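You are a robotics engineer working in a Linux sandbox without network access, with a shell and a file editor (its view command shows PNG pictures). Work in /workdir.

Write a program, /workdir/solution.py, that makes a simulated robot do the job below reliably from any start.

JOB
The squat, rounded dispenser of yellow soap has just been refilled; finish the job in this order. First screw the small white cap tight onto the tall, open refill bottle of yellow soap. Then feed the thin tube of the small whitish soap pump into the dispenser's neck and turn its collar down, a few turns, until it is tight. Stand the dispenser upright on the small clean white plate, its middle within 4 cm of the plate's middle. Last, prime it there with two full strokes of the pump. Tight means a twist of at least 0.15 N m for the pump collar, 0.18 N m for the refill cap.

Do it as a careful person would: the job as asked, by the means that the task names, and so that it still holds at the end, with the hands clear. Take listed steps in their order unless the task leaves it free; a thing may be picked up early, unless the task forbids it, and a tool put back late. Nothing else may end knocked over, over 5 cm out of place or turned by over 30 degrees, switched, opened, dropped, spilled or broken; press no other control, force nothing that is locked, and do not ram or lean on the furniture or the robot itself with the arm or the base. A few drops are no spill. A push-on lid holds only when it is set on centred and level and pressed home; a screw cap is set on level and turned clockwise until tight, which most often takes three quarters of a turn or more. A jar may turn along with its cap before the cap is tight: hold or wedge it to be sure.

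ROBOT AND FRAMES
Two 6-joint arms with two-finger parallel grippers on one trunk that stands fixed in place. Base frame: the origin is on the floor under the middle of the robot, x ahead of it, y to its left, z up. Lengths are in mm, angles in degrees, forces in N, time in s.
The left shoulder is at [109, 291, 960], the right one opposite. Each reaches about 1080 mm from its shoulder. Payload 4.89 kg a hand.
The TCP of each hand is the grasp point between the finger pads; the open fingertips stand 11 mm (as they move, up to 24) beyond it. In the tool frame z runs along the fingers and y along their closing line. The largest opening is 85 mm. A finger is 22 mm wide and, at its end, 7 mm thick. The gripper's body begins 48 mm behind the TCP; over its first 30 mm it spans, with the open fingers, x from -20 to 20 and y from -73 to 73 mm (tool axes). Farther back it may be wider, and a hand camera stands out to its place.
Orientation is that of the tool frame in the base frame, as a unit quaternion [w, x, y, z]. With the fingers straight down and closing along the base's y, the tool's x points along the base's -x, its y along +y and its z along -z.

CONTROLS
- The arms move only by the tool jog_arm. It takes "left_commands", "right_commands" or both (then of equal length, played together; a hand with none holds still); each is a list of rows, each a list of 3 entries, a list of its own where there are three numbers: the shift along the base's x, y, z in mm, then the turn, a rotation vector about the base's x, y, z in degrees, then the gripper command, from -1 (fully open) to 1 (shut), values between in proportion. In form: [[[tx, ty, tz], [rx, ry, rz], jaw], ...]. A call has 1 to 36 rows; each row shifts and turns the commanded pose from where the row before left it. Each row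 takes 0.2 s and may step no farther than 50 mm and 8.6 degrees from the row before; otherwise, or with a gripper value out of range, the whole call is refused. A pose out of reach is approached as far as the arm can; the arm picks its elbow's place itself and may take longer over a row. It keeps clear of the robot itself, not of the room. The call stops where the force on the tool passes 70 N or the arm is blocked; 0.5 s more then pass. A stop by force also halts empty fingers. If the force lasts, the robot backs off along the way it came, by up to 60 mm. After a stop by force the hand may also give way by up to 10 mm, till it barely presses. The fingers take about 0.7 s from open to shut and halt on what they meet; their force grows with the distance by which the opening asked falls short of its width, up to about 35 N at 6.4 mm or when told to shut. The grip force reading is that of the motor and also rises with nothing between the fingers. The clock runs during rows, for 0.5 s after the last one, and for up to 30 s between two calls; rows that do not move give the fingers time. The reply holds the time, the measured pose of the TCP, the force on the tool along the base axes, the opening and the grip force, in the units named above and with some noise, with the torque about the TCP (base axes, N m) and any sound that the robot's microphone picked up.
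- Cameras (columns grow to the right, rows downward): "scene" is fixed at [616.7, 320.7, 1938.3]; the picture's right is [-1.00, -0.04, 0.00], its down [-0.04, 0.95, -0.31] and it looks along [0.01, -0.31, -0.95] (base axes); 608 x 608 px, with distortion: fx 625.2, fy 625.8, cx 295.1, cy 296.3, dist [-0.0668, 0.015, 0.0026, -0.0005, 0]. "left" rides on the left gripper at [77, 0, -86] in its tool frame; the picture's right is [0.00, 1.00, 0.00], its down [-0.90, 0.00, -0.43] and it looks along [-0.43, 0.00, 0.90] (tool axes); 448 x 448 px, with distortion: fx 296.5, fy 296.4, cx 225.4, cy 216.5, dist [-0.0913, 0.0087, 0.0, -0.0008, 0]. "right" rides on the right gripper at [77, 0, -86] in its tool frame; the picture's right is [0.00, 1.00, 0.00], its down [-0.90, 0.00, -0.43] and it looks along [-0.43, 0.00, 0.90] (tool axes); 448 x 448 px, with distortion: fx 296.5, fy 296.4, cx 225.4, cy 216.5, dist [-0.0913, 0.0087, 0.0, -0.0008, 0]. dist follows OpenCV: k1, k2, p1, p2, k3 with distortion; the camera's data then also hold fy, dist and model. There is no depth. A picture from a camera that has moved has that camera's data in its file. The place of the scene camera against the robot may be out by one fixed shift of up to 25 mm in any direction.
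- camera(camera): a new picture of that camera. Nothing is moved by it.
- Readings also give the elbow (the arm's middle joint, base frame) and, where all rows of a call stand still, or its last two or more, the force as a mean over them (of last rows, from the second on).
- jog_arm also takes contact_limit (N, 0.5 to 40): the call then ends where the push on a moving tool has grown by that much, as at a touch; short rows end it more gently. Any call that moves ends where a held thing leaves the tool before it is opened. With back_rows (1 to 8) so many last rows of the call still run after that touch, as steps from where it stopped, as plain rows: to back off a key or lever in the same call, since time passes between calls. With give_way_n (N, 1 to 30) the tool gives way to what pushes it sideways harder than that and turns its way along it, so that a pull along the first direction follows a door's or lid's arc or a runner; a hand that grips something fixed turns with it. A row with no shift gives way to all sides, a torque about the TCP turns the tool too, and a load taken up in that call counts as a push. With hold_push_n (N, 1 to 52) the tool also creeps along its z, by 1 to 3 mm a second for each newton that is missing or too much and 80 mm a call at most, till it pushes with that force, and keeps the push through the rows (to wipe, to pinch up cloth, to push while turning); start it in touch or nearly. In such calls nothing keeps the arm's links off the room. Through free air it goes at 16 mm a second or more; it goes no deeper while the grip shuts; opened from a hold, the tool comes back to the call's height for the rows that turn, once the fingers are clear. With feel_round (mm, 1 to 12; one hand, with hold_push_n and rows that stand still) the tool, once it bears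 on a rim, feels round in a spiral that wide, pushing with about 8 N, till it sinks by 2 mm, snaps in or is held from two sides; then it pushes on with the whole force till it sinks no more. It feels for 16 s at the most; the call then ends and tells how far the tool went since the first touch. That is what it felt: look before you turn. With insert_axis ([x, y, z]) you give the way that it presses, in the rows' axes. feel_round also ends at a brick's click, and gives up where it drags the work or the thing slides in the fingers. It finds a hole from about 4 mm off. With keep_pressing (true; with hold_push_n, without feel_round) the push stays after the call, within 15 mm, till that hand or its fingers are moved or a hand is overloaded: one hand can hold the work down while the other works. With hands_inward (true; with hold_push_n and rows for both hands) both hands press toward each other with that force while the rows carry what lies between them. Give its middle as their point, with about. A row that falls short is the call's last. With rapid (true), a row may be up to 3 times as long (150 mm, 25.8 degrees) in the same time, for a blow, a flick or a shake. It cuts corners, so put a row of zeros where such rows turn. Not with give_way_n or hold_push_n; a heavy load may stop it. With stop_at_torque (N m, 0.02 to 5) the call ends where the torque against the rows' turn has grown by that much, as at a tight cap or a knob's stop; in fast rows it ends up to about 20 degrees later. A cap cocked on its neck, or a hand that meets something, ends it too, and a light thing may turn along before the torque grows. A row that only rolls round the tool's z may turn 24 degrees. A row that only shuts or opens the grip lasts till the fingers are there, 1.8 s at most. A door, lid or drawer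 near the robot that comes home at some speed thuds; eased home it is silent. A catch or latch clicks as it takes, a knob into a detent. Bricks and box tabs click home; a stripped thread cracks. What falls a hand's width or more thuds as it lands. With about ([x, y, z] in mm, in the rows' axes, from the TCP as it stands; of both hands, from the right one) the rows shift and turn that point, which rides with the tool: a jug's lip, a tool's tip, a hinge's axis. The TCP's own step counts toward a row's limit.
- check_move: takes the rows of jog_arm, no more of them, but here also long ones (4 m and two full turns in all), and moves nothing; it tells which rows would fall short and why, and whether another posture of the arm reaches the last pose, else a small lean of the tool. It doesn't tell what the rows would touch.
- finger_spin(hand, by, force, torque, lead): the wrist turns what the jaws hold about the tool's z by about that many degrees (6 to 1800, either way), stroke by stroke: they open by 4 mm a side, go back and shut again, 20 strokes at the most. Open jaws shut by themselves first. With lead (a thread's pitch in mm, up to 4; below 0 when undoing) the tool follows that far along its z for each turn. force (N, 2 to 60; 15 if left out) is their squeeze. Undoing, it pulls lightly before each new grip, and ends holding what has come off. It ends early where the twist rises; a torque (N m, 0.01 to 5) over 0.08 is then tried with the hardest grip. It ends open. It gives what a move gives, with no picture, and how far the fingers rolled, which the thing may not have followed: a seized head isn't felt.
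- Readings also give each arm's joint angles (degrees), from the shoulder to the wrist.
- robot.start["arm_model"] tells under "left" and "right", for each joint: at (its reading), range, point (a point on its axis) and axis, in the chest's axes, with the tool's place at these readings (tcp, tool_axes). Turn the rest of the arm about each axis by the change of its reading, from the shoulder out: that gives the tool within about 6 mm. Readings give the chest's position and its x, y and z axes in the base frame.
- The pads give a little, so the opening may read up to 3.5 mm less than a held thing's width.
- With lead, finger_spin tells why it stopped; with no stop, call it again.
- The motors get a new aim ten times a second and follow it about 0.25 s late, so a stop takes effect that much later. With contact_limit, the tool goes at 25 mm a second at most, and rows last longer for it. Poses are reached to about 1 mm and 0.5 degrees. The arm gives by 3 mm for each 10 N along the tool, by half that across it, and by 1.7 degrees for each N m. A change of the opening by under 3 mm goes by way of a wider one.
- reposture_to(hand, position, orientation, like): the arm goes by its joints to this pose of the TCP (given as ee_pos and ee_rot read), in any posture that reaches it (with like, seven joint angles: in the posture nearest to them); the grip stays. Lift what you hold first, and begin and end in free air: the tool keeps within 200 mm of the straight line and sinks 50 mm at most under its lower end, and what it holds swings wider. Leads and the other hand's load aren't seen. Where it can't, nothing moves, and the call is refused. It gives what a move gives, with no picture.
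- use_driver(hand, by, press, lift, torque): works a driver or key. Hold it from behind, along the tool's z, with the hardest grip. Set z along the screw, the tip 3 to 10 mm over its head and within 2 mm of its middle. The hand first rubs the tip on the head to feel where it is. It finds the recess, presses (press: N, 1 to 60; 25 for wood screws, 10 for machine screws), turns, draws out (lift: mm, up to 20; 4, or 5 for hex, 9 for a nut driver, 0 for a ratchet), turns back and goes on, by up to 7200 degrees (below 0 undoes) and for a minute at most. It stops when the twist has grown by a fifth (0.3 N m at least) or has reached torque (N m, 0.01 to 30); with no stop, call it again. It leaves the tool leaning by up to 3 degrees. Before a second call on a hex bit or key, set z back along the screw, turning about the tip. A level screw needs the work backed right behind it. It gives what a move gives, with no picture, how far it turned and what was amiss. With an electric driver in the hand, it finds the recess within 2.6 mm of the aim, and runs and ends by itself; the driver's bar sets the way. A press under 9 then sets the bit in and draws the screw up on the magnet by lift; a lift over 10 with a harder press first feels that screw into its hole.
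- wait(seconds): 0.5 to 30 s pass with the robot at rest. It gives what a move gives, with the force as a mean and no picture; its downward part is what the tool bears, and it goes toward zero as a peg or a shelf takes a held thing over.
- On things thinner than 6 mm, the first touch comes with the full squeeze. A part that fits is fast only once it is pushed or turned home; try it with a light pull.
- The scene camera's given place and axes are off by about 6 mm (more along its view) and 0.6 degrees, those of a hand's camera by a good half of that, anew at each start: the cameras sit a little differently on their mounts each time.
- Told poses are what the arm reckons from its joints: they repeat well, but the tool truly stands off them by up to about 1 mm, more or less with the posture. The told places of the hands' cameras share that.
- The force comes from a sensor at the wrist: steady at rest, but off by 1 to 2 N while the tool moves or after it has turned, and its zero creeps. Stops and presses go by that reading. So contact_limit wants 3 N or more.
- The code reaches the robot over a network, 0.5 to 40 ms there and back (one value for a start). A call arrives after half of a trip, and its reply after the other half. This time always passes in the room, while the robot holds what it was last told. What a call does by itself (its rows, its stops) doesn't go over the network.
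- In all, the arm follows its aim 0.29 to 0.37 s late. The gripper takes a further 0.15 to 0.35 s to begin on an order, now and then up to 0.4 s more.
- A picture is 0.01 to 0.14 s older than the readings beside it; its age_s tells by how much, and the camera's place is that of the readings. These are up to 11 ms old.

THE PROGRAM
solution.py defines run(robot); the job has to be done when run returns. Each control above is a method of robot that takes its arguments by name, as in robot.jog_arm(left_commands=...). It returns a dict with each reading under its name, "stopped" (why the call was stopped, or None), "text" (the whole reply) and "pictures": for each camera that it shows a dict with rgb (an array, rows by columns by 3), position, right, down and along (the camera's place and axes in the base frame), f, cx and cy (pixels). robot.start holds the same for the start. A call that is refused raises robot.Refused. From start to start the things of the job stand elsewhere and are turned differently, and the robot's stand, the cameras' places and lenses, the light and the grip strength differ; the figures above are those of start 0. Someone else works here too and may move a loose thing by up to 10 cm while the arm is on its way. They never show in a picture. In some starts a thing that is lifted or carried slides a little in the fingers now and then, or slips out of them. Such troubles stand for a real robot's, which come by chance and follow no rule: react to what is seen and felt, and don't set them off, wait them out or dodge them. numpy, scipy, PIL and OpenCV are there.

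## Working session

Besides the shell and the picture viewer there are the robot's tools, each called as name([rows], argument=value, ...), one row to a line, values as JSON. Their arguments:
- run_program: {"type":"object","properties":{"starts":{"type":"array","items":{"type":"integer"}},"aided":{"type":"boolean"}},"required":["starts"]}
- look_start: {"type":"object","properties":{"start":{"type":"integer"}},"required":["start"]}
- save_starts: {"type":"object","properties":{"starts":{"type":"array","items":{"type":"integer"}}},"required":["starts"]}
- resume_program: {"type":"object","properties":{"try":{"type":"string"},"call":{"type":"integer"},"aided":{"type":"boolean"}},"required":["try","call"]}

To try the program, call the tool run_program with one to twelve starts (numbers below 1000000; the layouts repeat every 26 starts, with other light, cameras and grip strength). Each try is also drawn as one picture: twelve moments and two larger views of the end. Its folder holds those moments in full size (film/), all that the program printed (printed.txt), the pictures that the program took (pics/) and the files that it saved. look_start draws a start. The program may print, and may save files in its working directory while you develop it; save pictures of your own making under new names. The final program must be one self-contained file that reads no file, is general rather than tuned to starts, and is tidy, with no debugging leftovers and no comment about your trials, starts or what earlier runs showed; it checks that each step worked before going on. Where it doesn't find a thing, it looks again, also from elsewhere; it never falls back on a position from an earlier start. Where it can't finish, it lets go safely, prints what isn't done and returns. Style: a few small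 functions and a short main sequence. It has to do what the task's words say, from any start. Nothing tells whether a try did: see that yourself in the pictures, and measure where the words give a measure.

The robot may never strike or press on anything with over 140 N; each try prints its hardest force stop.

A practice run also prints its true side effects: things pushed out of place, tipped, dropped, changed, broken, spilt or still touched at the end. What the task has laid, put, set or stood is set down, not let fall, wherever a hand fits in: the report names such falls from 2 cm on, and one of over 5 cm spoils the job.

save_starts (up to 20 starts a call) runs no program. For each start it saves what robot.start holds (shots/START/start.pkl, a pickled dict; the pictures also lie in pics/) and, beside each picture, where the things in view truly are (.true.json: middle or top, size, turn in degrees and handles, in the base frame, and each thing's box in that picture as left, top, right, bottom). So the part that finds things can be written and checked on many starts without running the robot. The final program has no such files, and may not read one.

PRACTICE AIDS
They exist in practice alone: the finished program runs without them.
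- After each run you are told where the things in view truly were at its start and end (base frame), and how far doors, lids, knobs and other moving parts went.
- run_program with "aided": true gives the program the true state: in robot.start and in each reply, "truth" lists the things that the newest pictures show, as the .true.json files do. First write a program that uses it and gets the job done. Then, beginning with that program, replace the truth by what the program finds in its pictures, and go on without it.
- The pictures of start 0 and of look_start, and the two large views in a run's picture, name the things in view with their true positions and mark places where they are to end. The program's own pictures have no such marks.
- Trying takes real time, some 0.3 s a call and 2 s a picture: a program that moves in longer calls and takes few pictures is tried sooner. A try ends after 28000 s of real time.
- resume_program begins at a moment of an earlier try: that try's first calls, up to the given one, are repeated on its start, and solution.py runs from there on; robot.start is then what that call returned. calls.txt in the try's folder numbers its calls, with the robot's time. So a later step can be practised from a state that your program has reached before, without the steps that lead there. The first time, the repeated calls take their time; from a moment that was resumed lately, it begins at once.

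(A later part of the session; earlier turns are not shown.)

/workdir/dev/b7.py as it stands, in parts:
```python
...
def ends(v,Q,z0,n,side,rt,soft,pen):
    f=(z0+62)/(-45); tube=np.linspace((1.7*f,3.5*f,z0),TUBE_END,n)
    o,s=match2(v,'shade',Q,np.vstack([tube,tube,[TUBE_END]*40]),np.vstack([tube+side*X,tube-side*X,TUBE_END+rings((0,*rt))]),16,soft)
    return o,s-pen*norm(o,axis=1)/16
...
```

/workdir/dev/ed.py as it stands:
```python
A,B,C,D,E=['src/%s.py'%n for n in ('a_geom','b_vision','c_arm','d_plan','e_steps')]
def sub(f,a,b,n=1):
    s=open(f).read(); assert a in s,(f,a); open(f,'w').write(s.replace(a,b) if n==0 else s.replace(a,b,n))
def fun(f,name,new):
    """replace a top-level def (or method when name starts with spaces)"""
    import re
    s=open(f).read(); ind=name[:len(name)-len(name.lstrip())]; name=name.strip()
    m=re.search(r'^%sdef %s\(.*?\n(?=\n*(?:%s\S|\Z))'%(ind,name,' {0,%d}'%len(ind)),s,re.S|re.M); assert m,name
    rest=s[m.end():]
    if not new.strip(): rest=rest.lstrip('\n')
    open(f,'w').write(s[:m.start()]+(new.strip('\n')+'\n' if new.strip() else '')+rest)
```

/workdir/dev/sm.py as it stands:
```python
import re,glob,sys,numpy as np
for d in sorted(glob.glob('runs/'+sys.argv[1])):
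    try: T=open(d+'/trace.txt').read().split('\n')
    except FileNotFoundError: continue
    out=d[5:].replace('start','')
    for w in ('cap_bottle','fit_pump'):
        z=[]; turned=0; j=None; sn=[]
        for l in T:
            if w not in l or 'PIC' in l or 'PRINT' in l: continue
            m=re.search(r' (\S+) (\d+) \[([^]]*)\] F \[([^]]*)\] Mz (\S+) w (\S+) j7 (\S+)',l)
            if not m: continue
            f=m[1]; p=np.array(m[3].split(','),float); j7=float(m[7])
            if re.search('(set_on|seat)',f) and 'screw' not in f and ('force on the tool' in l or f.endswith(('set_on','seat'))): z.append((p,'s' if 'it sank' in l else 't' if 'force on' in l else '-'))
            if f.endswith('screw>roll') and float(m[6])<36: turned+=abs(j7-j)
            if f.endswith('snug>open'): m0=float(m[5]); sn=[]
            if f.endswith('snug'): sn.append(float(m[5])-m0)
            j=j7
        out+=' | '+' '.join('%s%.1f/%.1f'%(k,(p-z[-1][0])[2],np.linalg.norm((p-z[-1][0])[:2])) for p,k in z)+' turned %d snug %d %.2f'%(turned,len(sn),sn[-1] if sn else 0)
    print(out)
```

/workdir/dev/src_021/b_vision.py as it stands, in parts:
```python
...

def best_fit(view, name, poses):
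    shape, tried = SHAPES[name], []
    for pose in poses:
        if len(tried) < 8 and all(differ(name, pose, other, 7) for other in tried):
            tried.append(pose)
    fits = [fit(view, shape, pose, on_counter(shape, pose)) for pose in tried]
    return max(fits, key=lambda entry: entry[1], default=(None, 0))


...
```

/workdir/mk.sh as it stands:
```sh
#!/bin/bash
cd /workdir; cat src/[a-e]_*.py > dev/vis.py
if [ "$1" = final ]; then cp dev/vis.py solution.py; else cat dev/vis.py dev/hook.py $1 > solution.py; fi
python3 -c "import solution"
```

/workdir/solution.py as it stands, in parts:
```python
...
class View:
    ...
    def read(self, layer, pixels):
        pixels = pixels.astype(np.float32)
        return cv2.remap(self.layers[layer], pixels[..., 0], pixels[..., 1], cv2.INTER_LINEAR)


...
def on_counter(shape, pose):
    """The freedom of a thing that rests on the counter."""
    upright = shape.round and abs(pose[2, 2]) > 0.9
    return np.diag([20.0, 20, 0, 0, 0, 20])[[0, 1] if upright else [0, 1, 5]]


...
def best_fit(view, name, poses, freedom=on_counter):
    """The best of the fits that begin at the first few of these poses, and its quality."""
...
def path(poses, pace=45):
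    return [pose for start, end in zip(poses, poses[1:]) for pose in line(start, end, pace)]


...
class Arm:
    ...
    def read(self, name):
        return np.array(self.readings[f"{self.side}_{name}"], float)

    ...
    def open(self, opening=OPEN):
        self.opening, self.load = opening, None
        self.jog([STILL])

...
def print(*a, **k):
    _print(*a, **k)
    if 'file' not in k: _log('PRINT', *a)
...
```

run_program(starts=[4002,4012,4013,4014,4015,4016,4017,4018], aided=true)

```text
start 4002: the program ran to its end; ended at 348 s after 191 calls; force stops 0; side effects: none; picture: runs/036_start4002/film.png
truly, at the start (base frame, mm): soap refill bottle middle [636.0, -135.0, 993.0], turned 60.0 degrees; soap dispenser middle [614.0, 206.0, 965.0], turned 146.0 degrees; side plate top [877.0, 63.0, 906.0], turned -15.0 degrees; soap pump middle [653.0, 301.0, 912.0], slid to -0.0 (shut 0.0, open 11.0)
truly, at the end (base frame, mm): soap refill bottle middle [636.0, -136.0, 993.0], turned 59.0 degrees; soap dispenser middle [878.0, 63.0, 972.0], turned 179.0 degrees; side plate top [877.0, 63.0, 906.0], turned -15.0 degrees; soap pump middle [877.0, 68.0, 1062.0], slid to -0.0 (shut 0.0, open 11.0); refill cap middle [636.0, -136.0, 1079.0], turned -171.0 degrees
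truly, parts that move: soap pump slides from 0 (shut) to 11 (open) mm: -0 at the start, -0 to 11 on the way, -0 at the end; dishwasher program dial turns from 0 (shut) to 240 (open) degrees: 0 at the start, 0 to 0 on the way, 0 at the end; dishwasher power button slides from 0 (shut) to 2 (open) mm: -0 at the start, -0 to -0 on the way, -0 at the end; dishwasher start button slides from 0 (shut) to 2 (open) mm: -0 at the start, -0 to -0 on the way, -0 at the end; kitchen scale tare button slides from 0 (shut) to 2 (open) mm: -0 at the start, -0 to -0 on the way, -0 at the end; kettle switch turns from 0 (shut) to 14 (open) degrees: 0 at the start, 0 to 0 on the way, 0 at the end; kettle lid turns from 0 (shut) to 82 (open) degrees: -0 at the start, -0 to -0 on the way, -0 at the end
cap_bottle: the cap has slipped
sim time 347.5

start 4012: the program ran to its end; ended at 328 s after 173 calls; force stops 0; side effects: none; picture: runs/036_start4012/film.png
truly, at the start (base frame, mm): soap refill bottle middle [563.0, 65.0, 993.0], turned -133.0 degrees; soap dispenser middle [632.0, -95.0, 965.0], turned 107.0 degrees; side plate top [840.0, 30.0, 906.0], turned -90.0 degrees; soap pump middle [603.0, 301.0, 912.0], slid to -0.0 (shut 0.0, open 11.0); refill cap middle [630.0, -300.0, 909.0], turned -90.0 degrees; pump collar middle [685.0, 308.0, 914.0], turned -89.0 degrees
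truly, at the end (base frame, mm): soap refill bottle middle [563.0, 65.0, 993.0], turned -132.0 degrees; soap dispenser middle [838.0, 31.0, 972.0], turned 40.0 degrees; side plate top [840.0, 30.0, 906.0], turned -90.0 degrees; soap pump middle [841.0, 36.0, 1062.0], slid to -0.0 (shut 0.0, open 11.0); refill cap middle [563.0, 65.0, 1079.0], turned -160.0 degrees
truly, parts that move: soap pump slides from 0 (shut) to 11 (open) mm: -0 at the start, -0 to 11 on the way, -0 at the end; dishwasher program dial turns from 0 (shut) to 240 (open) degrees: 0 at the start, 0 to 0 on the way, 0 at the end; kitchen scale tare button slides from 0 (shut) to 2 (open) mm: -0 at the start, -0 to -0 on the way, -0 at the end; top right drawer unit drawer slides from 0 (shut) to 575 (open) mm: 0 at the start, 0 to 0 on the way, 0 at the end; kettle switch turns from 0 (shut) to 14 (open) degrees: 0 at the start, 0 to 0 on the way, 0 at the end
sim time 328.2

start 4013: the program ran to its end; ended at 339 s after 183 calls; force stops 0; side effects: none; picture: runs/036_start4013/film.png
truly, at the start (base frame, mm): soap refill bottle middle [623.0, -108.0, 993.0], turned 179.0 degrees; soap dispenser middle [621.0, 295.0, 965.0], turned -92.0 degrees; side plate top [905.0, 109.0, 906.0], turned 91.0 degrees; soap pump middle [703.0, 351.0, 912.0], slid to -0.0 (shut 0.0, open 11.0); pump collar middle [785.0, 358.0, 914.0], turned -89.0 degrees
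truly, at the end (base frame, mm): soap refill bottle middle [623.0, -108.0, 993.0], turned 179.0 degrees; soap dispenser middle [888.0, 118.0, 972.0], turned 179.0 degrees; soap pump middle [887.0, 123.0, 1062.0], slid to -0.0 (shut 0.0, open 11.0); refill cap middle [623.0, -108.0, 1079.0], turned -170.0 degrees
truly, parts that move: soap pump slides from 0 (shut) to 11 (open) mm: -0 at the start, -0 to 11 on the way, -0 at the end; dishwasher program dial turns from 0 (shut) to 240 (open) degrees: 0 at the start, 0 to 0 on the way, 0 at the end; dishwasher power button slides from 0 (shut) to 2 (open) mm: -0 at the start, -0 to -0 on the way, -0 at the end; dishwasher start button slides from 0 (shut) to 2 (open) mm: -0 at the start, -0 to -0 on the way, -0 at the end; kitchen scale tare button slides from 0 (shut) to 2 (open) mm: -0 at the start, -0 to -0 on the way, -0 at the end; top right drawer unit drawer slides from 0 (shut) to 575 (open) mm: 0 at the start, 0 to 0 on the way, 0 at the end; kettle switch turns from 0 (shut) to 14 (open) degrees: 0 at the start, 0 to 0 on the way, 0 at the end; second right drawer unit drawer slides from 0 (shut) to 575 (open) mm: 0 at the start, 0 to 0 on the way, 0 at the end
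sim time 339.1

start 4014: the program ran to its end; ended at 348 s after 193 calls; force stops 0; side effects: none; picture: runs/036_start4014/film.png
truly, at the start (base frame, mm): soap refill bottle middle [740.0, -12.0, 993.0], turned -135.0 degrees; soap dispenser middle [754.0, 269.0, 965.0], turned 71.0 degrees; side plate top [940.0, 80.0, 906.0], turned -90.0 degrees; soap pump middle [703.0, 351.0, 912.0], slid to -0.0 (shut 0.0, open 11.0)
truly, at the end (base frame, mm): soap refill bottle middle [739.0, -13.0, 993.0], turned -134.0 degrees; soap dispenser middle [939.0, 79.0, 972.0], turned -20.0 degrees; side plate top [940.0, 80.0, 906.0], turned -90.0 degrees; soap pump middle [939.0, 84.0, 1062.0], slid to -0.0 (shut 0.0, open 11.0)
truly, parts that move: soap pump slides from 0 (shut) to 11 (open) mm: -0 at the start, -0 to 11 on the way, -0 at the end; dishwasher program dial turns from 0 (shut) to 240 (open) degrees: 0 at the start, 0 to 0 on the way, 0 at the end; dishwasher power button slides from 0 (shut) to 2 (open) mm: -0 at the start, -0 to -0 on the way, -0 at the end; dishwasher start button slides from 0 (shut) to 2 (open) mm: -0 at the start, -0 to -0 on the way, -0 at the end; kitchen scale tare button slides from 0 (shut) to 2 (open) mm: -0 at the start, -0 to -0 on the way, -0 at the end; kettle switch turns from 0 (shut) to 14 (open) degrees: 0 at the start, 0 to 0 on the way, 0 at the end; dial turns from 0 (shut) to 355 (open) degrees: 0 at the start, 0 to 0 on the way, 0 at the end
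sim time 347.8

start 4015: the program ran to its end; ended at 340 s after 183 calls; force stops 0; side effects: none; picture: runs/036_start4015/film.png
truly, at the start (base frame, mm): soap refill bottle middle [636.0, -105.0, 993.0], turned 110.0 degrees; soap dispenser middle [657.0, 69.0, 965.0], turned 142.0 degrees; side plate top [890.0, 80.0, 906.0], turned -90.0 degrees; soap pump middle [653.0, 351.0, 912.0], slid to -0.0 (shut 0.0, open 11.0)
truly, at the end (base frame, mm): soap refill bottle middle [636.0, -104.0, 993.0], turned 112.0 degrees; soap dispenser middle [890.0, 78.0, 972.0], turned -178.0 degrees; side plate top [890.0, 80.0, 906.0], turned -90.0 degrees; soap pump middle [888.0, 83.0, 1062.0], slid to -0.0 (shut 0.0, open 11.0)
truly, parts that move: soap pump slides from 0 (shut) to 11 (open) mm: -0 at the start, -0 to 11 on the way, -0 at the end; dishwasher program dial turns from 0 (shut) to 240 (open) degrees: 0 at the start, 0 to 0 on the way, 0 at the end; dishwasher power button slides from 0 (shut) to 2 (open) mm: -0 at the start, -0 to -0 on the way, -0 at the end; dishwasher start button slides from 0 (shut) to 2 (open) mm: -0 at the start, -0 to -0 on the way, -0 at the end; kitchen scale tare button slides from 0 (shut) to 2 (open) mm: -0 at the start, -0 to -0 on the way, -0 at the end; top right drawer unit drawer slides from 0 (shut) to 575 (open) mm: 0 at the start, 0 to 0 on the way, 0 at the end; kettle switch turns from 0 (shut) to 14 (open) degrees: 0 at the start, 0 to 0 on the way, 0 at the end; dial turns from 0 (shut) to 355 (open) degrees: 0 at the start, 0 to 0 on the way, 0 at the end
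sim time 340.4

start 4016: the program ran to its end; ended at 361 s after 192 calls; force stops 0; side effects: none; picture: runs/036_start4016/film.png
truly, at the start (base frame, mm): soap refill bottle middle [615.0, -222.0, 993.0], turned 111.0 degrees; soap dispenser middle [516.0, 122.0, 965.0], turned 62.0 degrees; side plate top [762.0, 58.0, 906.0], turned -14.0 degrees; soap pump middle [603.0, 301.0, 912.0], slid to -0.0 (shut 0.0, open 11.0); refill cap middle [630.0, -300.0, 909.0], turned -90.0 degrees; pump collar middle [685.0, 308.0, 914.0], turned -89.0 degrees
truly, at the end (base frame, mm): soap refill bottle middle [615.0, -221.0, 993.0], turned 110.0 degrees; soap dispenser middle [759.0, 60.0, 972.0], turned -1.0 degrees; side plate top [762.0, 58.0, 906.0], turned -14.0 degrees; soap pump middle [764.0, 62.0, 1062.0], slid to -0.0 (shut 0.0, open 11.0); refill cap middle [615.0, -222.0, 1079.0], turned 109.0 degrees
truly, parts that move: soap pump slides from 0 (shut) to 11 (open) mm: -0 at the start, -0 to 11 on the way, -0 at the end; dishwasher program dial turns from 0 (shut) to 240 (open) degrees: 0 at the start, 0 to 0 on the way, 0 at the end; kitchen scale tare button slides from 0 (shut) to 2 (open) mm: -0 at the start, -0 to -0 on the way, -0 at the end; top right drawer unit drawer slides from 0 (shut) to 575 (open) mm: 0 at the start, 0 to 0 on the way, 0 at the end; kettle switch turns from 0 (shut) to 14 (open) degrees: 0 at the start, 0 to 0 on the way, 0 at the end; dial turns from 0 (shut) to 355 (open) degrees: 0 at the start, 0 to 0 on the way, 0 at the end; kettle lid turns from 0 (shut) to 82 (open) degrees: -0 at the start, -0 to -0 on the way, -0 at the end; dishwasher power button slides from 0 (shut) to 2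 (open) mm: -0 at the start, -0 to -0 on the way, -0 at the end
cap_bottle: the cap may have been moved
sim time 360.6

start 4017: the program ran to its end; ended at 344 s after 187 calls; force stops 0; side effects: none; picture: runs/036_start4017/film.png
truly, at the start (base frame, mm): soap refill bottle middle [518.0, -292.0, 993.0], turned 127.0 degrees; soap dispenser middle [522.0, 153.0, 965.0], turned 101.0 degrees; side plate top [804.0, 26.0, 906.0], turned -2.0 degrees; soap pump middle [603.0, 251.0, 912.0], slid to -0.0 (shut 0.0, open 11.0)
truly, at the end (base frame, mm): soap refill bottle middle [518.0, -292.0, 993.0], turned 127.0 degrees; soap dispenser middle [804.0, 26.0, 972.0], turned 160.0 degrees; side plate top [804.0, 26.0, 906.0], turned -2.0 degrees; soap pump middle [802.0, 21.0, 1062.0], slid to -0.0 (shut 0.0, open 11.0); refill cap middle [518.0, -292.0, 1079.0], turned 155.0 degrees
truly, parts that move: soap pump slides from 0 (shut) to 11 (open) mm: -0 at the start, -0 to 11 on the way, -0 at the end; dishwasher program dial turns from 0 (shut) to 240 (open) degrees: 0 at the start, 0 to 0 on the way, 0 at the end; dishwasher power button slides from 0 (shut) to 2 (open) mm: -0 at the start, -0 to -0 on the way, -0 at the end; kitchen scale tare button slides from 0 (shut) to 2 (open) mm: -0 at the start, -0 to -0 on the way, -0 at the end; top right drawer unit drawer slides from 0 (shut) to 575 (open) mm: 0 at the start, 0 to 0 on the way, 0 at the end; kettle switch turns from 0 (shut) to 14 (open) degrees: 0 at the start, 0 to 0 on the way, 0 at the end; second right drawer unit drawer slides from 0 (shut) to 575 (open) mm: 0 at the start, 0 to 0 on the way, 0 at the end
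sim time 344.1

start 4018: the program ran to its end; ended at 399 s after 210 calls; force stops 0; side effects: none; picture: runs/036_start4018/film.png
truly, at the start (base frame, mm): soap refill bottle middle [708.0, -349.0, 993.0], turned 171.0 degrees; soap dispenser middle [653.0, 220.0, 965.0], turned 68.0 degrees; side plate top [880.0, 114.0, 906.0], turned -107.0 degrees; soap pump middle [653.0, 351.0, 912.0], slid to -0.0 (shut 0.0, open 11.0); refill cap middle [680.0, -250.0, 909.0], turned -90.0 degrees
truly, at the end (base frame, mm): soap refill bottle middle [709.0, -348.0, 993.0], turned 174.0 degrees; soap dispenser middle [880.0, 98.0, 972.0], turned 49.0 degrees; soap pump middle [879.0, 103.0, 1062.0], slid to -0.0 (shut 0.0, open 11.0); refill cap middle [709.0, -348.0, 1079.0], turned -90.0 degrees
truly, parts that move: soap pump slides from 0 (shut) to 11 (open) mm: -0 at the start, -0 to 11 on the way, -0 at the end; dishwasher program dial turns from 0 (shut) to 240 (open) degrees: 0 at the start, 0 to 0 on the way, 0 at the end; dishwasher power button slides from 0 (shut) to 2 (open) mm: -0 at the start, -0 to -0 on the way, -0 at the end; dishwasher start button slides from 0 (shut) to 2 (open) mm: -0 at the start, -0 to -0 on the way, -0 at the end; kitchen scale tare button slides from 0 (shut) to 2 (open) mm: -0 at the start, -0 to -0 on the way, -0 at the end; kettle switch turns from 0 (shut) to 14 (open) degrees: 0 at the start, 0 to 0 on the way, 0 at the end; top right drawer unit drawer slides from 0 (shut) to 575 (open) mm: 0 at the start, 0 to 0 on the way, 0 at the end; kettle lid turns from 0 (shut) to 82 (open) degrees: -0 at the start, -0 to -0 on the way, -0 at the end
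stand_on_plate: the dispenser has slid down in the fingers
sim time 398.6
```

```bash
cd /workdir && grep -E "confirm cap|find cap|PRINT" runs/036_start4016/trace.txt | cut -c1-150; for n in 4013 4018; do echo; grep -E "stand_on_plate.*(carry|follow).*err|find plate|level|PRINT" runs/036_start$n/trace.txt | tail -16 | sed -E 's/_run>stand_on_plate>//; s/ F \[.*j7//' | cut -c1-150; done; python3 dev/sm.py '036*'
```

```text
  33.7    find cap (array([ 787.1, -338.2,  916.4]), 171, 'q0.90') err [157.1 -38.2  16.4] {'yaw': -90.0, 'tilt': 0}
  41.4    find cap None  {'yaw': -90.0, 'tilt': 0}
  44.0    find cap None  {'yaw': -90.0, 'tilt': 0}
  46.7    find cap (array([ 629.5, -298.9,  900. ]), 0, 'q0.94') err [-0.5  1.1  0. ] {'yaw': -90.0, 'tilt': 0}
  49.6    find cap None  {'yaw': -90.0, 'tilt': 0}
  49.6    find cap (array([ 787.1, -338.1,  916.4]), 171, 'q0.90') err [157.1 -38.1  16.4] {'yaw': -90.0, 'tilt': 0}
  55.7    find cap None  {'yaw': -90.0, 'tilt': 0}
  58.2    find cap (array([ 629.1, -299.6,  900. ]), 0, 'q1.00') err [-0.9  0.4  0. ] {'yaw': -90.0, 'tilt': 0}
  65.7    confirm cap q0.58 d0.1 15
  65.7 PRINT cap_bottle: the cap may have been moved
  70.1    find cap (array([ 787.1, -338.2,  916.4]), 171, 'q0.90') err [157.1 -38.2  16.4] {'yaw': -90.0, 'tilt': 0}
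  75.0    find cap None  {'yaw': -90.0, 'tilt': 0}
  79.4    find cap None  {'yaw': -90.0, 'tilt': 0}
  82.8    find cap (array([ 629. , -299.3,  900. ]), 0, 'q1.00') err [-1.   0.7  0. ] {'yaw': -90.0, 'tilt': 0}
  89.7    confirm cap q0.58 d0.3 15
 102.6    confirm cap q0.55 d1.7 15
 104.9    confirm cap q0.96 d0.7 12

  34.0    find plate (array([904.3, 109.3, 900. ]), 0, 'q1.00') err [-0.7  0.3  0. ] {'yaw': 91.0}
  34.0    find plate (array([904.3, 109.3, 900. ]), 0, 'q1.00') err [-0.7  0.3  0. ] {'yaw': 91.0}
 128.4    find plate (array([904.3, 109.3, 900. ]), 0, 'q1.00') err [-0.7  0.3  0. ] {'yaw': 91.0}
 128.4    find plate (array([904.3, 109.3, 900. ]), 0, 'q1.00') err [-0.7  0.3  0. ] {'yaw': 91.0}
 152.3    find plate (array([904.3, 109.3, 900. ]), 0, 'q1.00') err [-0.7  0.3  0. ] {'yaw': 91.0}
 274.2    find plate (array([904.3, 109.3, 900. ]), 0, 'q1.00') err [-0.7  0.3  0. ] {'yaw': 91.0}
 286.6 l carry>_move>move 9 [647.7, 211.6, 1010.8] 31.6 dispenser err [-1.5 -0.3  0.5] [-152.0, 1]  
 289.2 l carry>follow>_move>move 10 [765.9, 162.2, 1014.3] 18.0 dispenser err [-0.8  0.2  0.1] [-166.0, 1]  
 289.2    level 73.5
 290.9 l carry>follow>_move>move 4 [792.2, 151.4, 1014.2] 16.5 dispenser err [-0.9  0.5 -0.1] [-168.0, 1]  
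 290.9    level 74.5
 293.6 l carry>follow>_move>move 9 [894.5, 109.5, 1017.3] 8.2 dispenser err [13.8 -2.5 21.1] [178.0, 6]  
 296.5 l carry>lower>_move>move 26 [894.5, 109.3, 1003.5] 8.2 dispenser err [14.  -2.7 21.3] [178.0, 6] stopped in row 11 (left hand): the force on th
 304.1    find plate (array([904.2, 109.3, 900. ]), 0, 'q1.00') err [-0.8  0.3  0. ] {'yaw': 91.0}
 304.1    find plate (array([904.2, 109.3, 900. ]), 0, 'q1.00') err [-0.8  0.3  0. ] {'yaw': 91.0}
 339.1    find plate (array([904.2, 109.3, 900. ]), 0, 'q1.00') err [-0.8  0.3  0. ] {'yaw': 91.0}

 287.4    find plate (array([880.1, 113.3, 900. ]), 0, 'q1.00') err [ 0.1 -0.7 -0. ] {'yaw': -107.0}
 300.4 r carry>_move>move 9 [650.0, 209.7, 1008.9] -20.6 dispenser err [ 5.1 11.5 16.3] [69.0, 1]  
 302.8 r carry>follow>_move>move 9 [755.6, 159.8, 1011.8] -14.9 dispenser err [ 7.3 10.1 16.2] [55.0, 1]  
 302.8    level 59.5
 304.2 r carry>follow>_move>move 3 [755.1, 160.6, 1012.2] -14.7 dispenser err [ 7.4  9.4 15.5] [55.0, 1]  
 307.3 r carry>lower>_move>move 26 [754.9, 160.5, 992.9] -14.7 dispenser err [ 7.4  9.4 15.2] [55.0, 1] stopped in row 13 (right hand): the force on t
 307.3 PRINT stand_on_plate: the dispenser has slid down in the fingers
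 314.7    find plate (array([880.2, 113.3, 900. ]), 0, 'q1.00') err [ 0.2 -0.7 -0. ] {'yaw': -107.0}
 328.0 r carry>_move>move 9 [748.1, 151.4, 1008.7] -14.7 dispenser err [ 0.6 -1.3 -0.4] [55.0, 0]  
 331.2 r carry>follow>_move>move 10 [872.0, 105.4, 1016.3] -8.2 dispenser err [ 7.  11.4 36.2] [50.0, 7]  
 332.4 r carry>lower>_move>move 26 [872.2, 105.6, 1016.3] -8.3 dispenser err [ 7.3 11.6 35.2] [50.0, 7] stopped in row 3 (right hand): the force on th
 340.4    find plate (array([880.1, 113.4, 900. ]), 0, 'q1.00') err [ 0.1 -0.6 -0. ] {'yaw': -107.0}
 340.4    find plate (array([880.1, 113.4, 900. ]), 0, 'q1.00') err [ 0.1 -0.6 -0. ] {'yaw': -107.0}
 373.9    find plate (array([880. , 113.3, 900. ]), 0, 'q1.00') err [-0.  -0.7 -0. ] {'yaw': -107.0}
 398.6    find plate (array([880. , 113.4, 900. ]), 0, 'q1.00') err [-0.  -0.6 -0. ] {'yaw': -107.0}
 398.6    find plate (array([880. , 113.4, 900. ]), 0, 'q1.00') err [-0.  -0.6 -0. ] {'yaw': -107.0}
036_4002 |  turned 446 snug 3 0.40 | t0.0/0.0 turned 556 snug 1 0.47
036_4012 | t0.0/0.0 turned 445 snug 3 0.60 | t0.0/0.0 turned 536 snug 3 0.63
036_4013 | t0.0/0.0 turned 452 snug 5 0.67 | t0.0/0.0 turned 532 snug 5 0.48
036_4014 | t0.0/0.0 turned 449 snug 2 0.41 | t0.0/0.0 turned 544 snug 5 0.49
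036_4015 | t0.0/0.0 turned 453 snug 3 0.44 | t0.0/0.0 turned 534 snug 6 0.50
036_4016 | t0.0/0.0 turned 456 snug 2 0.39 | t0.0/0.0 turned 534 snug 4 0.61
036_4017 | t0.0/0.0 turned 453 snug 6 0.69 | t0.0/0.0 turned 543 snug 4 0.60
036_4018 | t0.0/0.0 turned 453 snug 4 0.59 | t0.0/0.0 turned 544 snug 6 0.52
```

```bash
cd /workdir && ./mk.sh final && cp solution.py dev/final_037.py && rm -rf dev/src_037 && cp -r src dev/src_037 && awk 'length>120' solution.py; grep -n -i -E "truth|debug|pickle|trial|start [0-9]|_log" solution.py; python3 - <<'E'
import ast,re
s=open('solution.py').read(); t=ast.parse(s)
names=[n.name for n in ast.walk(t) if isinstance(n,(ast.FunctionDef,ast.ClassDef))]
for n in t.body:
    if isinstance(n,ast.Assign):
        for x in ast.walk(n.targets[0]):
            if isinstance(x,ast.Name): names.append(x.id)
    if isinstance(n,(ast.Import,ast.ImportFrom)):
        names+= [a.asname or a.name for a in n.names]
print([n for n in names if len(re.findall(r'\b'+n+r'\b',s))<2])
E
grep -n "freedom\|best_fit(" solution.py
```

```text
['run']
244:def fit(view, shape, pose, freedom, reaches=(4, 3, 3)):
247:    Each row of `freedom` is a likely shift and turn; `reaches` tells how many pixels far each round looks.
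250:        change = amounts @ freedom
256:    amounts = np.zeros(len(freedom))
295:    """The freedom of a thing that rests on the counter."""
306:def best_fit(view, name, poses, freedom=on_counter):
312:    fits = [fit(view, shape, pose, freedom(shape, pose), reaches)
327:    pose, quality = best_fit(view, name, last)
333:        pose, quality = best_fit(view, name, last + free)
874:            if seen is not None and not differ("cap", seen, pose, 30) and best_fit(view, "cap", [seen])[1] > 0.87:
914:    pose, quality = best_fit(view, name, [known])
```

```bash
cd /workdir && python3 - <<'E'
import sys; sys.path.insert(0,'dev')
from ed import *
sub(B, "def best_fit(view, name, poses, freedom=on_counter):", "def best_fit(view, name, poses):")
sub(B, "freedom(shape, pose), reaches)", "on_counter(shape, pose), reaches)")
E
./mk.sh final && cp solution.py dev/final_037.py && rm -rf dev/src_037 && cp -r src dev/src_037; wc -l solution.py
```

```text
1314 solution.py
```

run_program(starts=[5000,5001,5002,5003,5004,5005,5006,5007,5008,5009,5010,5011])

```text
start 5000: the program ran to its end; ended at 396 s after 209 calls; force stops 0; side effects: none; picture: runs/037_start5000/film.png
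truly, at the start (base frame, mm): soap refill bottle middle [563.0, 65.0, 993.0], turned -133.0 degrees; soap dispenser middle [632.0, -95.0, 965.0], turned 107.0 degrees; side plate top [840.0, 30.0, 906.0], turned -90.0 degrees; soap pump middle [603.0, 301.0, 912.0], slid to -0.0 (shut 0.0, open 11.0); refill cap middle [630.0, -300.0, 909.0], turned -90.0 degrees
truly, at the end (base frame, mm): soap refill bottle middle [563.0, 64.0, 993.0], turned -134.0 degrees; soap dispenser middle [839.0, 28.0, 972.0], turned 139.0 degrees; side plate top [840.0, 30.0, 906.0], turned -90.0 degrees; soap pump middle [834.0, 30.0, 1062.0], slid to -0.0 (shut 0.0, open 11.0); refill cap middle [563.0, 64.0, 1079.0], turned -173.0 degrees
truly, parts that move: soap pump slides from 0 (shut) to 11 (open) mm: -0 at the start, -0 to 11 on the way, -0 at the end; dishwasher program dial turns from 0 (shut) to 240 (open) degrees: 0 at the start, 0 to 0 on the way, 0 at the end; kitchen scale tare button slides from 0 (shut) to 2 (open) mm: -0 at the start, -0 to -0 on the way, -0 at the end; top right drawer unit drawer slides from 0 (shut) to 575 (open) mm: 0 at the start, 0 to 0 on the way, 0 at the end; kettle switch turns from 0 (shut) to 14 (open) degrees: 0 at the start, 0 to 0 on the way, 0 at the end; dial turns from 0 (shut) to 355 (open) degrees: 0 at the start, 0 to 0 on the way, 0 at the end
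stand_on_plate: the dispenser has slid down in the fingers
stand_on_plate: the dispenser has slid down in the fingers

start 5001: the program ran to its end; ended at 330 s after 184 calls; force stops 0; side effects: none; picture: runs/037_start5001/film.png
truly, at the start (base frame, mm): soap refill bottle middle [623.0, -108.0, 993.0], turned 179.0 degrees; soap dispenser middle [621.0, 295.0, 965.0], turned -92.0 degrees; side plate top [905.0, 109.0, 906.0], turned 91.0 degrees; soap pump middle [703.0, 351.0, 912.0], slid to -0.0 (shut 0.0, open 11.0); pump collar middle [785.0, 358.0, 914.0], turned -89.0 degrees
truly, at the end (base frame, mm): soap refill bottle middle [623.0, -108.0, 993.0], turned 179.0 degrees; soap dispenser middle [905.0, 108.0, 972.0], turned -179.0 degrees; side plate top [905.0, 109.0, 906.0], turned 91.0 degrees; soap pump middle [905.0, 113.0, 1062.0], slid to -0.0 (shut 0.0, open 11.0); refill cap middle [623.0, -108.0, 1079.0], turned -170.0 degrees
truly, parts that move: soap pump slides from 0 (shut) to 11 (open) mm: -0 at the start, -0 to 11 on the way, -0 at the end; dishwasher program dial turns from 0 (shut) to 240 (open) degrees: 0 at the start, 0 to 0 on the way, 0 at the end; dishwasher power button slides from 0 (shut) to 2 (open) mm: -0 at the start, -0 to -0 on the way, -0 at the end; dishwasher start button slides from 0 (shut) to 2 (open) mm: -0 at the start, -0 to -0 on the way, -0 at the end; kitchen scale tare button slides from 0 (shut) to 2 (open) mm: -0 at the start, -0 to -0 on the way, -0 at the end; top right drawer unit drawer slides from 0 (shut) to 575 (open) mm: 0 at the start, 0 to 0 on the way, 0 at the end; kettle switch turns from 0 (shut) to 14 (open) degrees: 0 at the start, 0 to 0 on the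 way, 0 at the end; second right drawer unit drawer slides from 0 (shut) to 575 (open) mm: 0 at the start, 0 to 0 on the way, 0 at the end

start 5002: the program ran to its end; ended at 415 s after 209 calls; force stops 0; side effects: none; picture: runs/037_start5002/film.png
truly, at the start (base frame, mm): soap refill bottle middle [740.0, -12.0, 993.0], turned -135.0 degrees; soap dispenser middle [754.0, 269.0, 965.0], turned 71.0 degrees; side plate top [940.0, 80.0, 906.0], turned -90.0 degrees; soap pump middle [703.0, 351.0, 912.0], slid to -0.0 (shut 0.0, open 11.0); pump collar middle [785.0, 358.0, 914.0], turned -89.0 degrees
truly, at the end (base frame, mm): soap refill bottle middle [741.0, -13.0, 993.0], turned -133.0 degrees; soap dispenser middle [940.0, 79.0, 972.0], turned -21.0 degrees; side plate top [940.0, 80.0, 906.0], turned -90.0 degrees; soap pump middle [943.0, 84.0, 1062.0], slid to -0.0 (shut 0.0, open 11.0)
truly, parts that move: soap pump slides from 0 (shut) to 11 (open) mm: -0 at the start, -0 to 11 on the way, -0 at the end; dishwasher program dial turns from 0 (shut) to 240 (open) degrees: 0 at the start, 0 to 0 on the way, 0 at the end; dishwasher power button slides from 0 (shut) to 2 (open) mm: -0 at the start, -0 to -0 on the way, -0 at the end; dishwasher start button slides from 0 (shut) to 2 (open) mm: -0 at the start, -0 to -0 on the way, -0 at the end; kitchen scale tare button slides from 0 (shut) to 2 (open) mm: -0 at the start, -0 to -0 on the way, -0 at the end; kettle switch turns from 0 (shut) to 14 (open) degrees: 0 at the start, 0 to 0 on the way, 0 at the end; dial turns from 0 (shut) to 355 (open) degrees: 0 at the start, 0 to 0 on the way, 0 at the end
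stand_on_plate: the dispenser has slid down in the fingers

start 5003: the program ran to its end; ended at 381 s after 209 calls; force stops 0; side effects: none; picture: runs/037_start5003/film.png
truly, at the start (base frame, mm): soap refill bottle middle [636.0, -105.0, 993.0], turned 110.0 degrees; soap dispenser middle [657.0, 69.0, 965.0], turned 142.0 degrees; side plate top [890.0, 80.0, 906.0], turned -90.0 degrees; soap pump middle [653.0, 351.0, 912.0], slid to -0.0 (shut 0.0, open 11.0)
truly, at the end (base frame, mm): soap refill bottle middle [638.0, -106.0, 993.0], turned 112.0 degrees; soap dispenser middle [890.0, 78.0, 972.0], turned -178.0 degrees; side plate top [890.0, 80.0, 906.0], turned -90.0 degrees; soap pump middle [889.0, 83.0, 1062.0], slid to -0.0 (shut 0.0, open 11.0)
truly, parts that move: soap pump slides from 0 (shut) to 11 (open) mm: -0 at the start, -0 to 11 on the way, -0 at the end; dishwasher program dial turns from 0 (shut) to 240 (open) degrees: 0 at the start, 0 to 0 on the way, 0 at the end; dishwasher power button slides from 0 (shut) to 2 (open) mm: -0 at the start, -0 to -0 on the way, -0 at the end; dishwasher start button slides from 0 (shut) to 2 (open) mm: -0 at the start, -0 to -0 on the way, -0 at the end; kitchen scale tare button slides from 0 (shut) to 2 (open) mm: -0 at the start, -0 to -0 on the way, -0 at the end; top right drawer unit drawer slides from 0 (shut) to 575 (open) mm: 0 at the start, 0 to 0 on the way, 0 at the end; kettle switch turns from 0 (shut) to 14 (open) degrees: 0 at the start, 0 to 0 on the way, 0 at the end; dial turns from 0 (shut) to 355 (open) degrees: 0 at the start, 0 to 0 on the way, 0 at the end
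stand_on_plate: the dispenser has slid down in the fingers

start 5004: the program ran to its end; ended at 305 s after 163 calls; force stops 0; side effects: none; picture: runs/037_start5004/film.png
truly, at the start (base frame, mm): soap refill bottle middle [615.0, -222.0, 993.0], turned 111.0 degrees; soap dispenser middle [516.0, 122.0, 965.0], turned 62.0 degrees; side plate top [762.0, 58.0, 906.0], turned -14.0 degrees; soap pump middle [603.0, 301.0, 912.0], slid to -0.0 (shut 0.0, open 11.0)
truly, at the end (base frame, mm): soap refill bottle middle [615.0, -222.0, 993.0], turned 111.0 degrees; soap dispenser middle [763.0, 59.0, 972.0], turned 1.0 degrees; side plate top [762.0, 58.0, 906.0], turned -14.0 degrees; soap pump middle [768.0, 61.0, 1062.0], slid to -0.0 (shut 0.0, open 11.0); refill cap middle [615.0, -222.0, 1079.0], turned 110.0 degrees
truly, parts that move: soap pump slides from 0 (shut) to 11 (open) mm: -0 at the start, -0 to 11 on the way, -0 at the end; dishwasher program dial turns from 0 (shut) to 240 (open) degrees: 0 at the start, 0 to 0 on the way, 0 at the end; dishwasher power button slides from 0 (shut) to 2 (open) mm: -0 at the start, -0 to -0 on the way, -0 at the end; kitchen scale tare button slides from 0 (shut) to 2 (open) mm: -0 at the start, -0 to -0 on the way, -0 at the end; top right drawer unit drawer slides from 0 (shut) to 575 (open) mm: 0 at the start, 0 to 0 on the way, 0 at the end; kettle switch turns from 0 (shut) to 14 (open) degrees: 0 at the start, 0 to 0 on the way, 0 at the end; kettle lid turns from 0 (shut) to 82 (open) degrees: -0 at the start, -0 to -0 on the way, -0 at the end

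start 5005: the program ran to its end; ended at 352 s after 186 calls; force stops 0; side effects: none; picture: runs/037_start5005/film.png
truly, at the start (base frame, mm): soap refill bottle middle [518.0, -292.0, 993.0], turned 127.0 degrees; soap dispenser middle [522.0, 153.0, 965.0], turned 101.0 degrees; side plate top [804.0, 26.0, 906.0], turned -2.0 degrees; soap pump middle [603.0, 251.0, 912.0], slid to -0.0 (shut 0.0, open 11.0); pump collar middle [685.0, 258.0, 914.0], turned -89.0 degrees; refill cap middle [630.0, -350.0, 909.0], turned -90.0 degrees
truly, at the end (base frame, mm): soap refill bottle middle [519.0, -292.0, 993.0], turned 127.0 degrees; soap dispenser middle [801.0, 26.0, 972.0], turned 178.0 degrees; side plate top [804.0, 26.0, 906.0], turned -2.0 degrees; soap pump middle [796.0, 24.0, 1062.0], slid to -0.0 (shut 0.0, open 11.0); refill cap middle [519.0, -292.0, 1079.0], turned 155.0 degrees
truly, parts that move: soap pump slides from 0 (shut) to 11 (open) mm: -0 at the start, -0 to 11 on the way, -0 at the end; dishwasher program dial turns from 0 (shut) to 240 (open) degrees: 0 at the start, 0 to 0 on the way, 0 at the end; kitchen scale tare button slides from 0 (shut) to 2 (open) mm: -0 at the start, -0 to -0 on the way, -0 at the end; top right drawer unit drawer slides from 0 (shut) to 575 (open) mm: 0 at the start, 0 to 0 on the way, 0 at the end; kettle switch turns from 0 (shut) to 14 (open) degrees: 0 at the start, 0 to 0 on the way, 0 at the end; second right drawer unit drawer slides from 0 (shut) to 575 (open) mm: 0 at the start, 0 to 0 on the way, 0 at the end; dishwasher start button slides from 0 (shut) to 2 (open) mm: -0 at the start, -0 to -0 on the way, -0 at the end

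start 5006: the program ran to its end; ended at 372 s after 199 calls; force stops 0; side effects: none; picture: runs/037_start5006/film.png
truly, at the start (base frame, mm): soap refill bottle middle [708.0, -349.0, 993.0], turned 171.0 degrees; soap dispenser middle [653.0, 220.0, 965.0], turned 68.0 degrees; side plate top [880.0, 114.0, 906.0], turned -107.0 degrees; soap pump middle [653.0, 351.0, 912.0], slid to -0.0 (shut 0.0, open 11.0); pump collar middle [735.0, 358.0, 914.0], turned -89.0 degrees
truly, at the end (base frame, mm): soap refill bottle middle [708.0, -349.0, 993.0], turned 172.0 degrees; soap dispenser middle [879.0, 112.0, 972.0], turned 40.0 degrees; soap pump middle [878.0, 117.0, 1062.0], slid to -0.0 (shut 0.0, open 11.0); refill cap middle [708.0, -349.0, 1079.0], turned -90.0 degrees
truly, parts that move: soap pump slides from 0 (shut) to 11 (open) mm: -0 at the start, -0 to 11 on the way, -0 at the end; dishwasher program dial turns from 0 (shut) to 240 (open) degrees: 0 at the start, 0 to 0 on the way, 0 at the end; dishwasher power button slides from 0 (shut) to 2 (open) mm: -0 at the start, -0 to -0 on the way, -0 at the end; dishwasher start button slides from 0 (shut) to 2 (open) mm: -0 at the start, -0 to -0 on the way, -0 at the end; kitchen scale tare button slides from 0 (shut) to 2 (open) mm: -0 at the start, -0 to -0 on the way, -0 at the end; kettle switch turns from 0 (shut) to 14 (open) degrees: 0 at the start, 0 to 0 on the way, 0 at the end; top right drawer unit drawer slides from 0 (shut) to 575 (open) mm: 0 at the start, 0 to 0 on the way, 0 at the end; kettle lid turns from 0 (shut) to 82 (open) degrees: -0 at the start, -0 to -0 on the way, -0 at the end

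start 5007: the program ran to its end; ended at 343 s after 189 calls; force stops 0; side effects: none; picture: runs/037_start5007/film.png
truly, at the start (base frame, mm): soap refill bottle middle [695.0, -98.0, 993.0], turned 8.0 degrees; soap dispenser middle [659.0, 15.0, 965.0], turned 60.0 degrees; side plate top [890.0, 30.0, 906.0], turned -90.0 degrees; soap pump middle [653.0, 301.0, 912.0], slid to -0.0 (shut 0.0, open 11.0); refill cap middle [680.0, -300.0, 909.0], turned -90.0 degrees
truly, at the end (base frame, mm): soap refill bottle middle [695.0, -98.0, 993.0], turned 9.0 degrees; soap dispenser middle [890.0, 32.0, 972.0], turned 140.0 degrees; side plate top [890.0, 30.0, 906.0], turned -90.0 degrees; soap pump middle [885.0, 29.0, 1062.0], slid to -0.0 (shut 0.0, open 11.0)
truly, parts that move: soap pump slides from 0 (shut) to 11 (open) mm: -0 at the start, -0 to 11 on the way, -0 at the end; dishwasher program dial turns from 0 (shut) to 240 (open) degrees: 0 at the start, 0 to 0 on the way, 0 at the end; dishwasher power button slides from 0 (shut) to 2 (open) mm: -0 at the start, -0 to -0 on the way, -0 at the end; dishwasher start button slides from 0 (shut) to 2 (open) mm: -0 at the start, -0 to -0 on the way, -0 at the end; kitchen scale tare button slides from 0 (shut) to 2 (open) mm: -0 at the start, -0 to -0 on the way, -0 at the end; kettle switch turns from 0 (shut) to 14 (open) degrees: 0 at the start, 0 to 0 on the way, 0 at the end

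start 5008: the program ran to its end; ended at 335 s after 184 calls; force stops 0; side effects: none; picture: runs/037_start5008/film.png
truly, at the start (base frame, mm): soap refill bottle middle [630.0, -146.0, 993.0], turned 79.0 degrees; soap dispenser middle [563.0, 186.0, 965.0], turned -46.0 degrees; side plate top [795.0, 78.0, 906.0], turned 4.0 degrees; soap pump middle [603.0, 351.0, 912.0], slid to -0.0 (shut 0.0, open 11.0)
truly, at the end (base frame, mm): soap refill bottle middle [631.0, -145.0, 993.0], turned 78.0 degrees; soap dispenser middle [793.0, 78.0, 972.0], turned -19.0 degrees; side plate top [795.0, 78.0, 906.0], turned 4.0 degrees; soap pump middle [789.0, 75.0, 1062.0], slid to -0.0 (shut 0.0, open 11.0); refill cap middle [631.0, -145.0, 1079.0], turned 129.0 degrees
truly, parts that move: soap pump slides from 0 (shut) to 11 (open) mm: -0 at the start, -0 to 11 on the way, -0 at the end; dishwasher program dial turns from 0 (shut) to 240 (open) degrees: 0 at the start, 0 to 0 on the way, 0 at the end; kitchen scale tare button slides from 0 (shut) to 2 (open) mm: -0 at the start, -0 to -0 on the way, -0 at the end; top right drawer unit drawer slides from 0 (shut) to 575 (open) mm: 0 at the start, 0 to 0 on the way, 0 at the end; kettle lid turns from 0 (shut) to 82 (open) degrees: -0 at the start, -0 to -0 on the way, -0 at the end; kettle switch turns from 0 (shut) to 14 (open) degrees: 0 at the start, 0 to 0 on the way, 0 at the end; dishwasher start button slides from 0 (shut) to 2 (open) mm: -0 at the start, -0 to -0 on the way, -0 at the end

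start 5009: the program ran to its end; ended at 324 s after 171 calls; force stops 0; side effects: none; picture: runs/037_start5009/film.png
truly, at the start (base frame, mm): soap refill bottle middle [582.0, -189.0, 993.0], turned -171.0 degrees; soap dispenser middle [605.0, 100.0, 965.0], turned -123.0 degrees; side plate top [802.0, 60.0, 906.0], turned 168.0 degrees; soap pump middle [603.0, 301.0, 912.0], slid to -0.0 (shut 0.0, open 11.0)
truly, at the end (base frame, mm): soap refill bottle middle [583.0, -188.0, 993.0], turned -171.0 degrees; soap dispenser middle [805.0, 59.0, 972.0], turned -39.0 degrees; side plate top [802.0, 60.0, 906.0], turned 168.0 degrees; soap pump middle [800.0, 57.0, 1062.0], slid to -0.0 (shut 0.0, open 11.0); refill cap middle [583.0, -188.0, 1079.0], turned -166.0 degrees
truly, parts that move: soap pump slides from 0 (shut) to 11 (open) mm: -0 at the start, -0 to 11 on the way, -0 at the end; dishwasher program dial turns from 0 (shut) to 240 (open) degrees: 0 at the start, 0 to 0 on the way, 0 at the end; dishwasher power button slides from 0 (shut) to 2 (open) mm: -0 at the start, -0 to -0 on the way, -0 at the end; kitchen scale tare button slides from 0 (shut) to 2 (open) mm: -0 at the start, -0 to -0 on the way, -0 at the end; top right drawer unit drawer slides from 0 (shut) to 575 (open) mm: 0 at the start, 0 to 0 on the way, 0 at the end; kettle switch turns from 0 (shut) to 14 (open) degrees: 0 at the start, 0 to 0 on the way, 0 at the end; second right drawer unit drawer slides from 0 (shut) to 575 (open) mm: 0 at the start, 0 to 0 on the way, 0 at the end

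start 5010: the program ran to its end; ended at 370 s after 194 calls; force stops 0; side effects: none; picture: runs/037_start5010/film.png
truly, at the start (base frame, mm): soap refill bottle middle [591.0, -193.0, 993.0], turned 80.0 degrees; soap dispenser middle [572.0, -40.0, 965.0], turned 114.0 degrees; side plate top [797.0, 74.0, 906.0], turned -96.0 degrees; soap pump middle [653.0, 301.0, 912.0], slid to -0.0 (shut 0.0, open 11.0)
truly, at the end (base frame, mm): soap refill bottle middle [591.0, -192.0, 993.0], turned 82.0 degrees; soap dispenser middle [799.0, 74.0, 972.0], turned 159.0 degrees; side plate top [797.0, 74.0, 906.0], turned -96.0 degrees; soap pump middle [794.0, 74.0, 1062.0], slid to -0.0 (shut 0.0, open 11.0); refill cap middle [591.0, -192.0, 1079.0], turned -169.0 degrees
truly, parts that move: soap pump slides from 0 (shut) to 11 (open) mm: -0 at the start, -0 to 11 on the way, -0 at the end; dishwasher program dial turns from 0 (shut) to 240 (open) degrees: 0 at the start, 0 to 0 on the way, 0 at the end; dishwasher power button slides from 0 (shut) to 2 (open) mm: -0 at the start, -0 to -0 on the way, -0 at the end; dishwasher start button slides from 0 (shut) to 2 (open) mm: -0 at the start, -0 to -0 on the way, -0 at the end; kitchen scale tare button slides from 0 (shut) to 2 (open) mm: -0 at the start, -0 to -0 on the way, -0 at the end; top right drawer unit drawer slides from 0 (shut) to 575 (open) mm: 0 at the start, 0 to 0 on the way, 0 at the end; kettle switch turns from 0 (shut) to 14 (open) degrees: 0 at the start, 0 to 0 on the way, 0 at the end

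start 5011: the program ran to its end; ended at 306 s after 169 calls; force stops 0; side effects: none; picture: runs/037_start5011/film.png
truly, at the start (base frame, mm): soap refill bottle middle [515.0, -156.0, 993.0], turned -103.0 degrees; soap dispenser middle [535.0, 0.0, 965.0], turned -177.0 degrees; side plate top [848.0, 121.0, 906.0], turned 93.0 degrees; soap pump middle [603.0, 351.0, 912.0], slid to -0.0 (shut 0.0, open 11.0); pump collar middle [685.0, 358.0, 914.0], turned -89.0 degrees
truly, at the end (base frame, mm): soap refill bottle middle [514.0, -156.0, 993.0], turned -107.0 degrees; soap dispenser middle [847.0, 120.0, 972.0], turned -179.0 degrees; side plate top [848.0, 121.0, 906.0], turned 93.0 degrees; soap pump middle [846.0, 126.0, 1062.0], slid to -0.0 (shut 0.0, open 11.0); refill cap middle [514.0, -156.0, 1079.0], turned 177.0 degrees
truly, parts that move: soap pump slides from 0 (shut) to 11 (open) mm: -0 at the start, -0 to 11 on the way, -0 at the end; dishwasher program dial turns from 0 (shut) to 240 (open) degrees: 0 at the start, 0 to 0 on the way, 0 at the end; dishwasher start button slides from 0 (shut) to 2 (open) mm: -0 at the start, -0 to -0 on the way, -0 at the end; kitchen scale tare button slides from 0 (shut) to 2 (open) mm: -0 at the start, -0 to -0 on the way, -0 at the end; kettle switch turns from 0 (shut) to 14 (open) degrees: 0 at the start, 0 to 0 on the way, 0 at the end; top right drawer unit drawer slides from 0 (shut) to 575 (open) mm: 0 at the start, 0 to 0 on the way, 0 at the end; kettle lid turns from 0 (shut) to 82 (open) degrees: -0 at the start, -0 to -0 on the way, -0 at the end; second right drawer unit drawer slides from 0 (shut) to 575 (open) mm: 0 at the start, 0 to 0 on the way,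 0 at the end
```

```bash
cd /workdir && cat > dev/ends.py <<'E'
import cv2, numpy as np, glob, sys
ims=[]
for d in sorted(sum((glob.glob('runs/'+p) for p in sys.argv[1:]),[])):
    im=cv2.imread(sorted(glob.glob(d+'/film/*.png'))[-1]); h=im.shape[0]
    im=cv2.resize(im[h//7:-h//9,h//8:-h//8],(340,340),interpolation=cv2.INTER_AREA)
    cv2.putText(im,d[-4:],(4,18),0,.6,(0,255,255),2); ims.append(im)
while len(ims)%4: ims.append(ims[0]*0)
cv2.imwrite('v/ends.png',np.vstack([np.hstack(ims[i:i+4]) for i in range(0,len(ims),4)]))
E
python3 dev/ends.py '037*'
```

```text
(no output)
```

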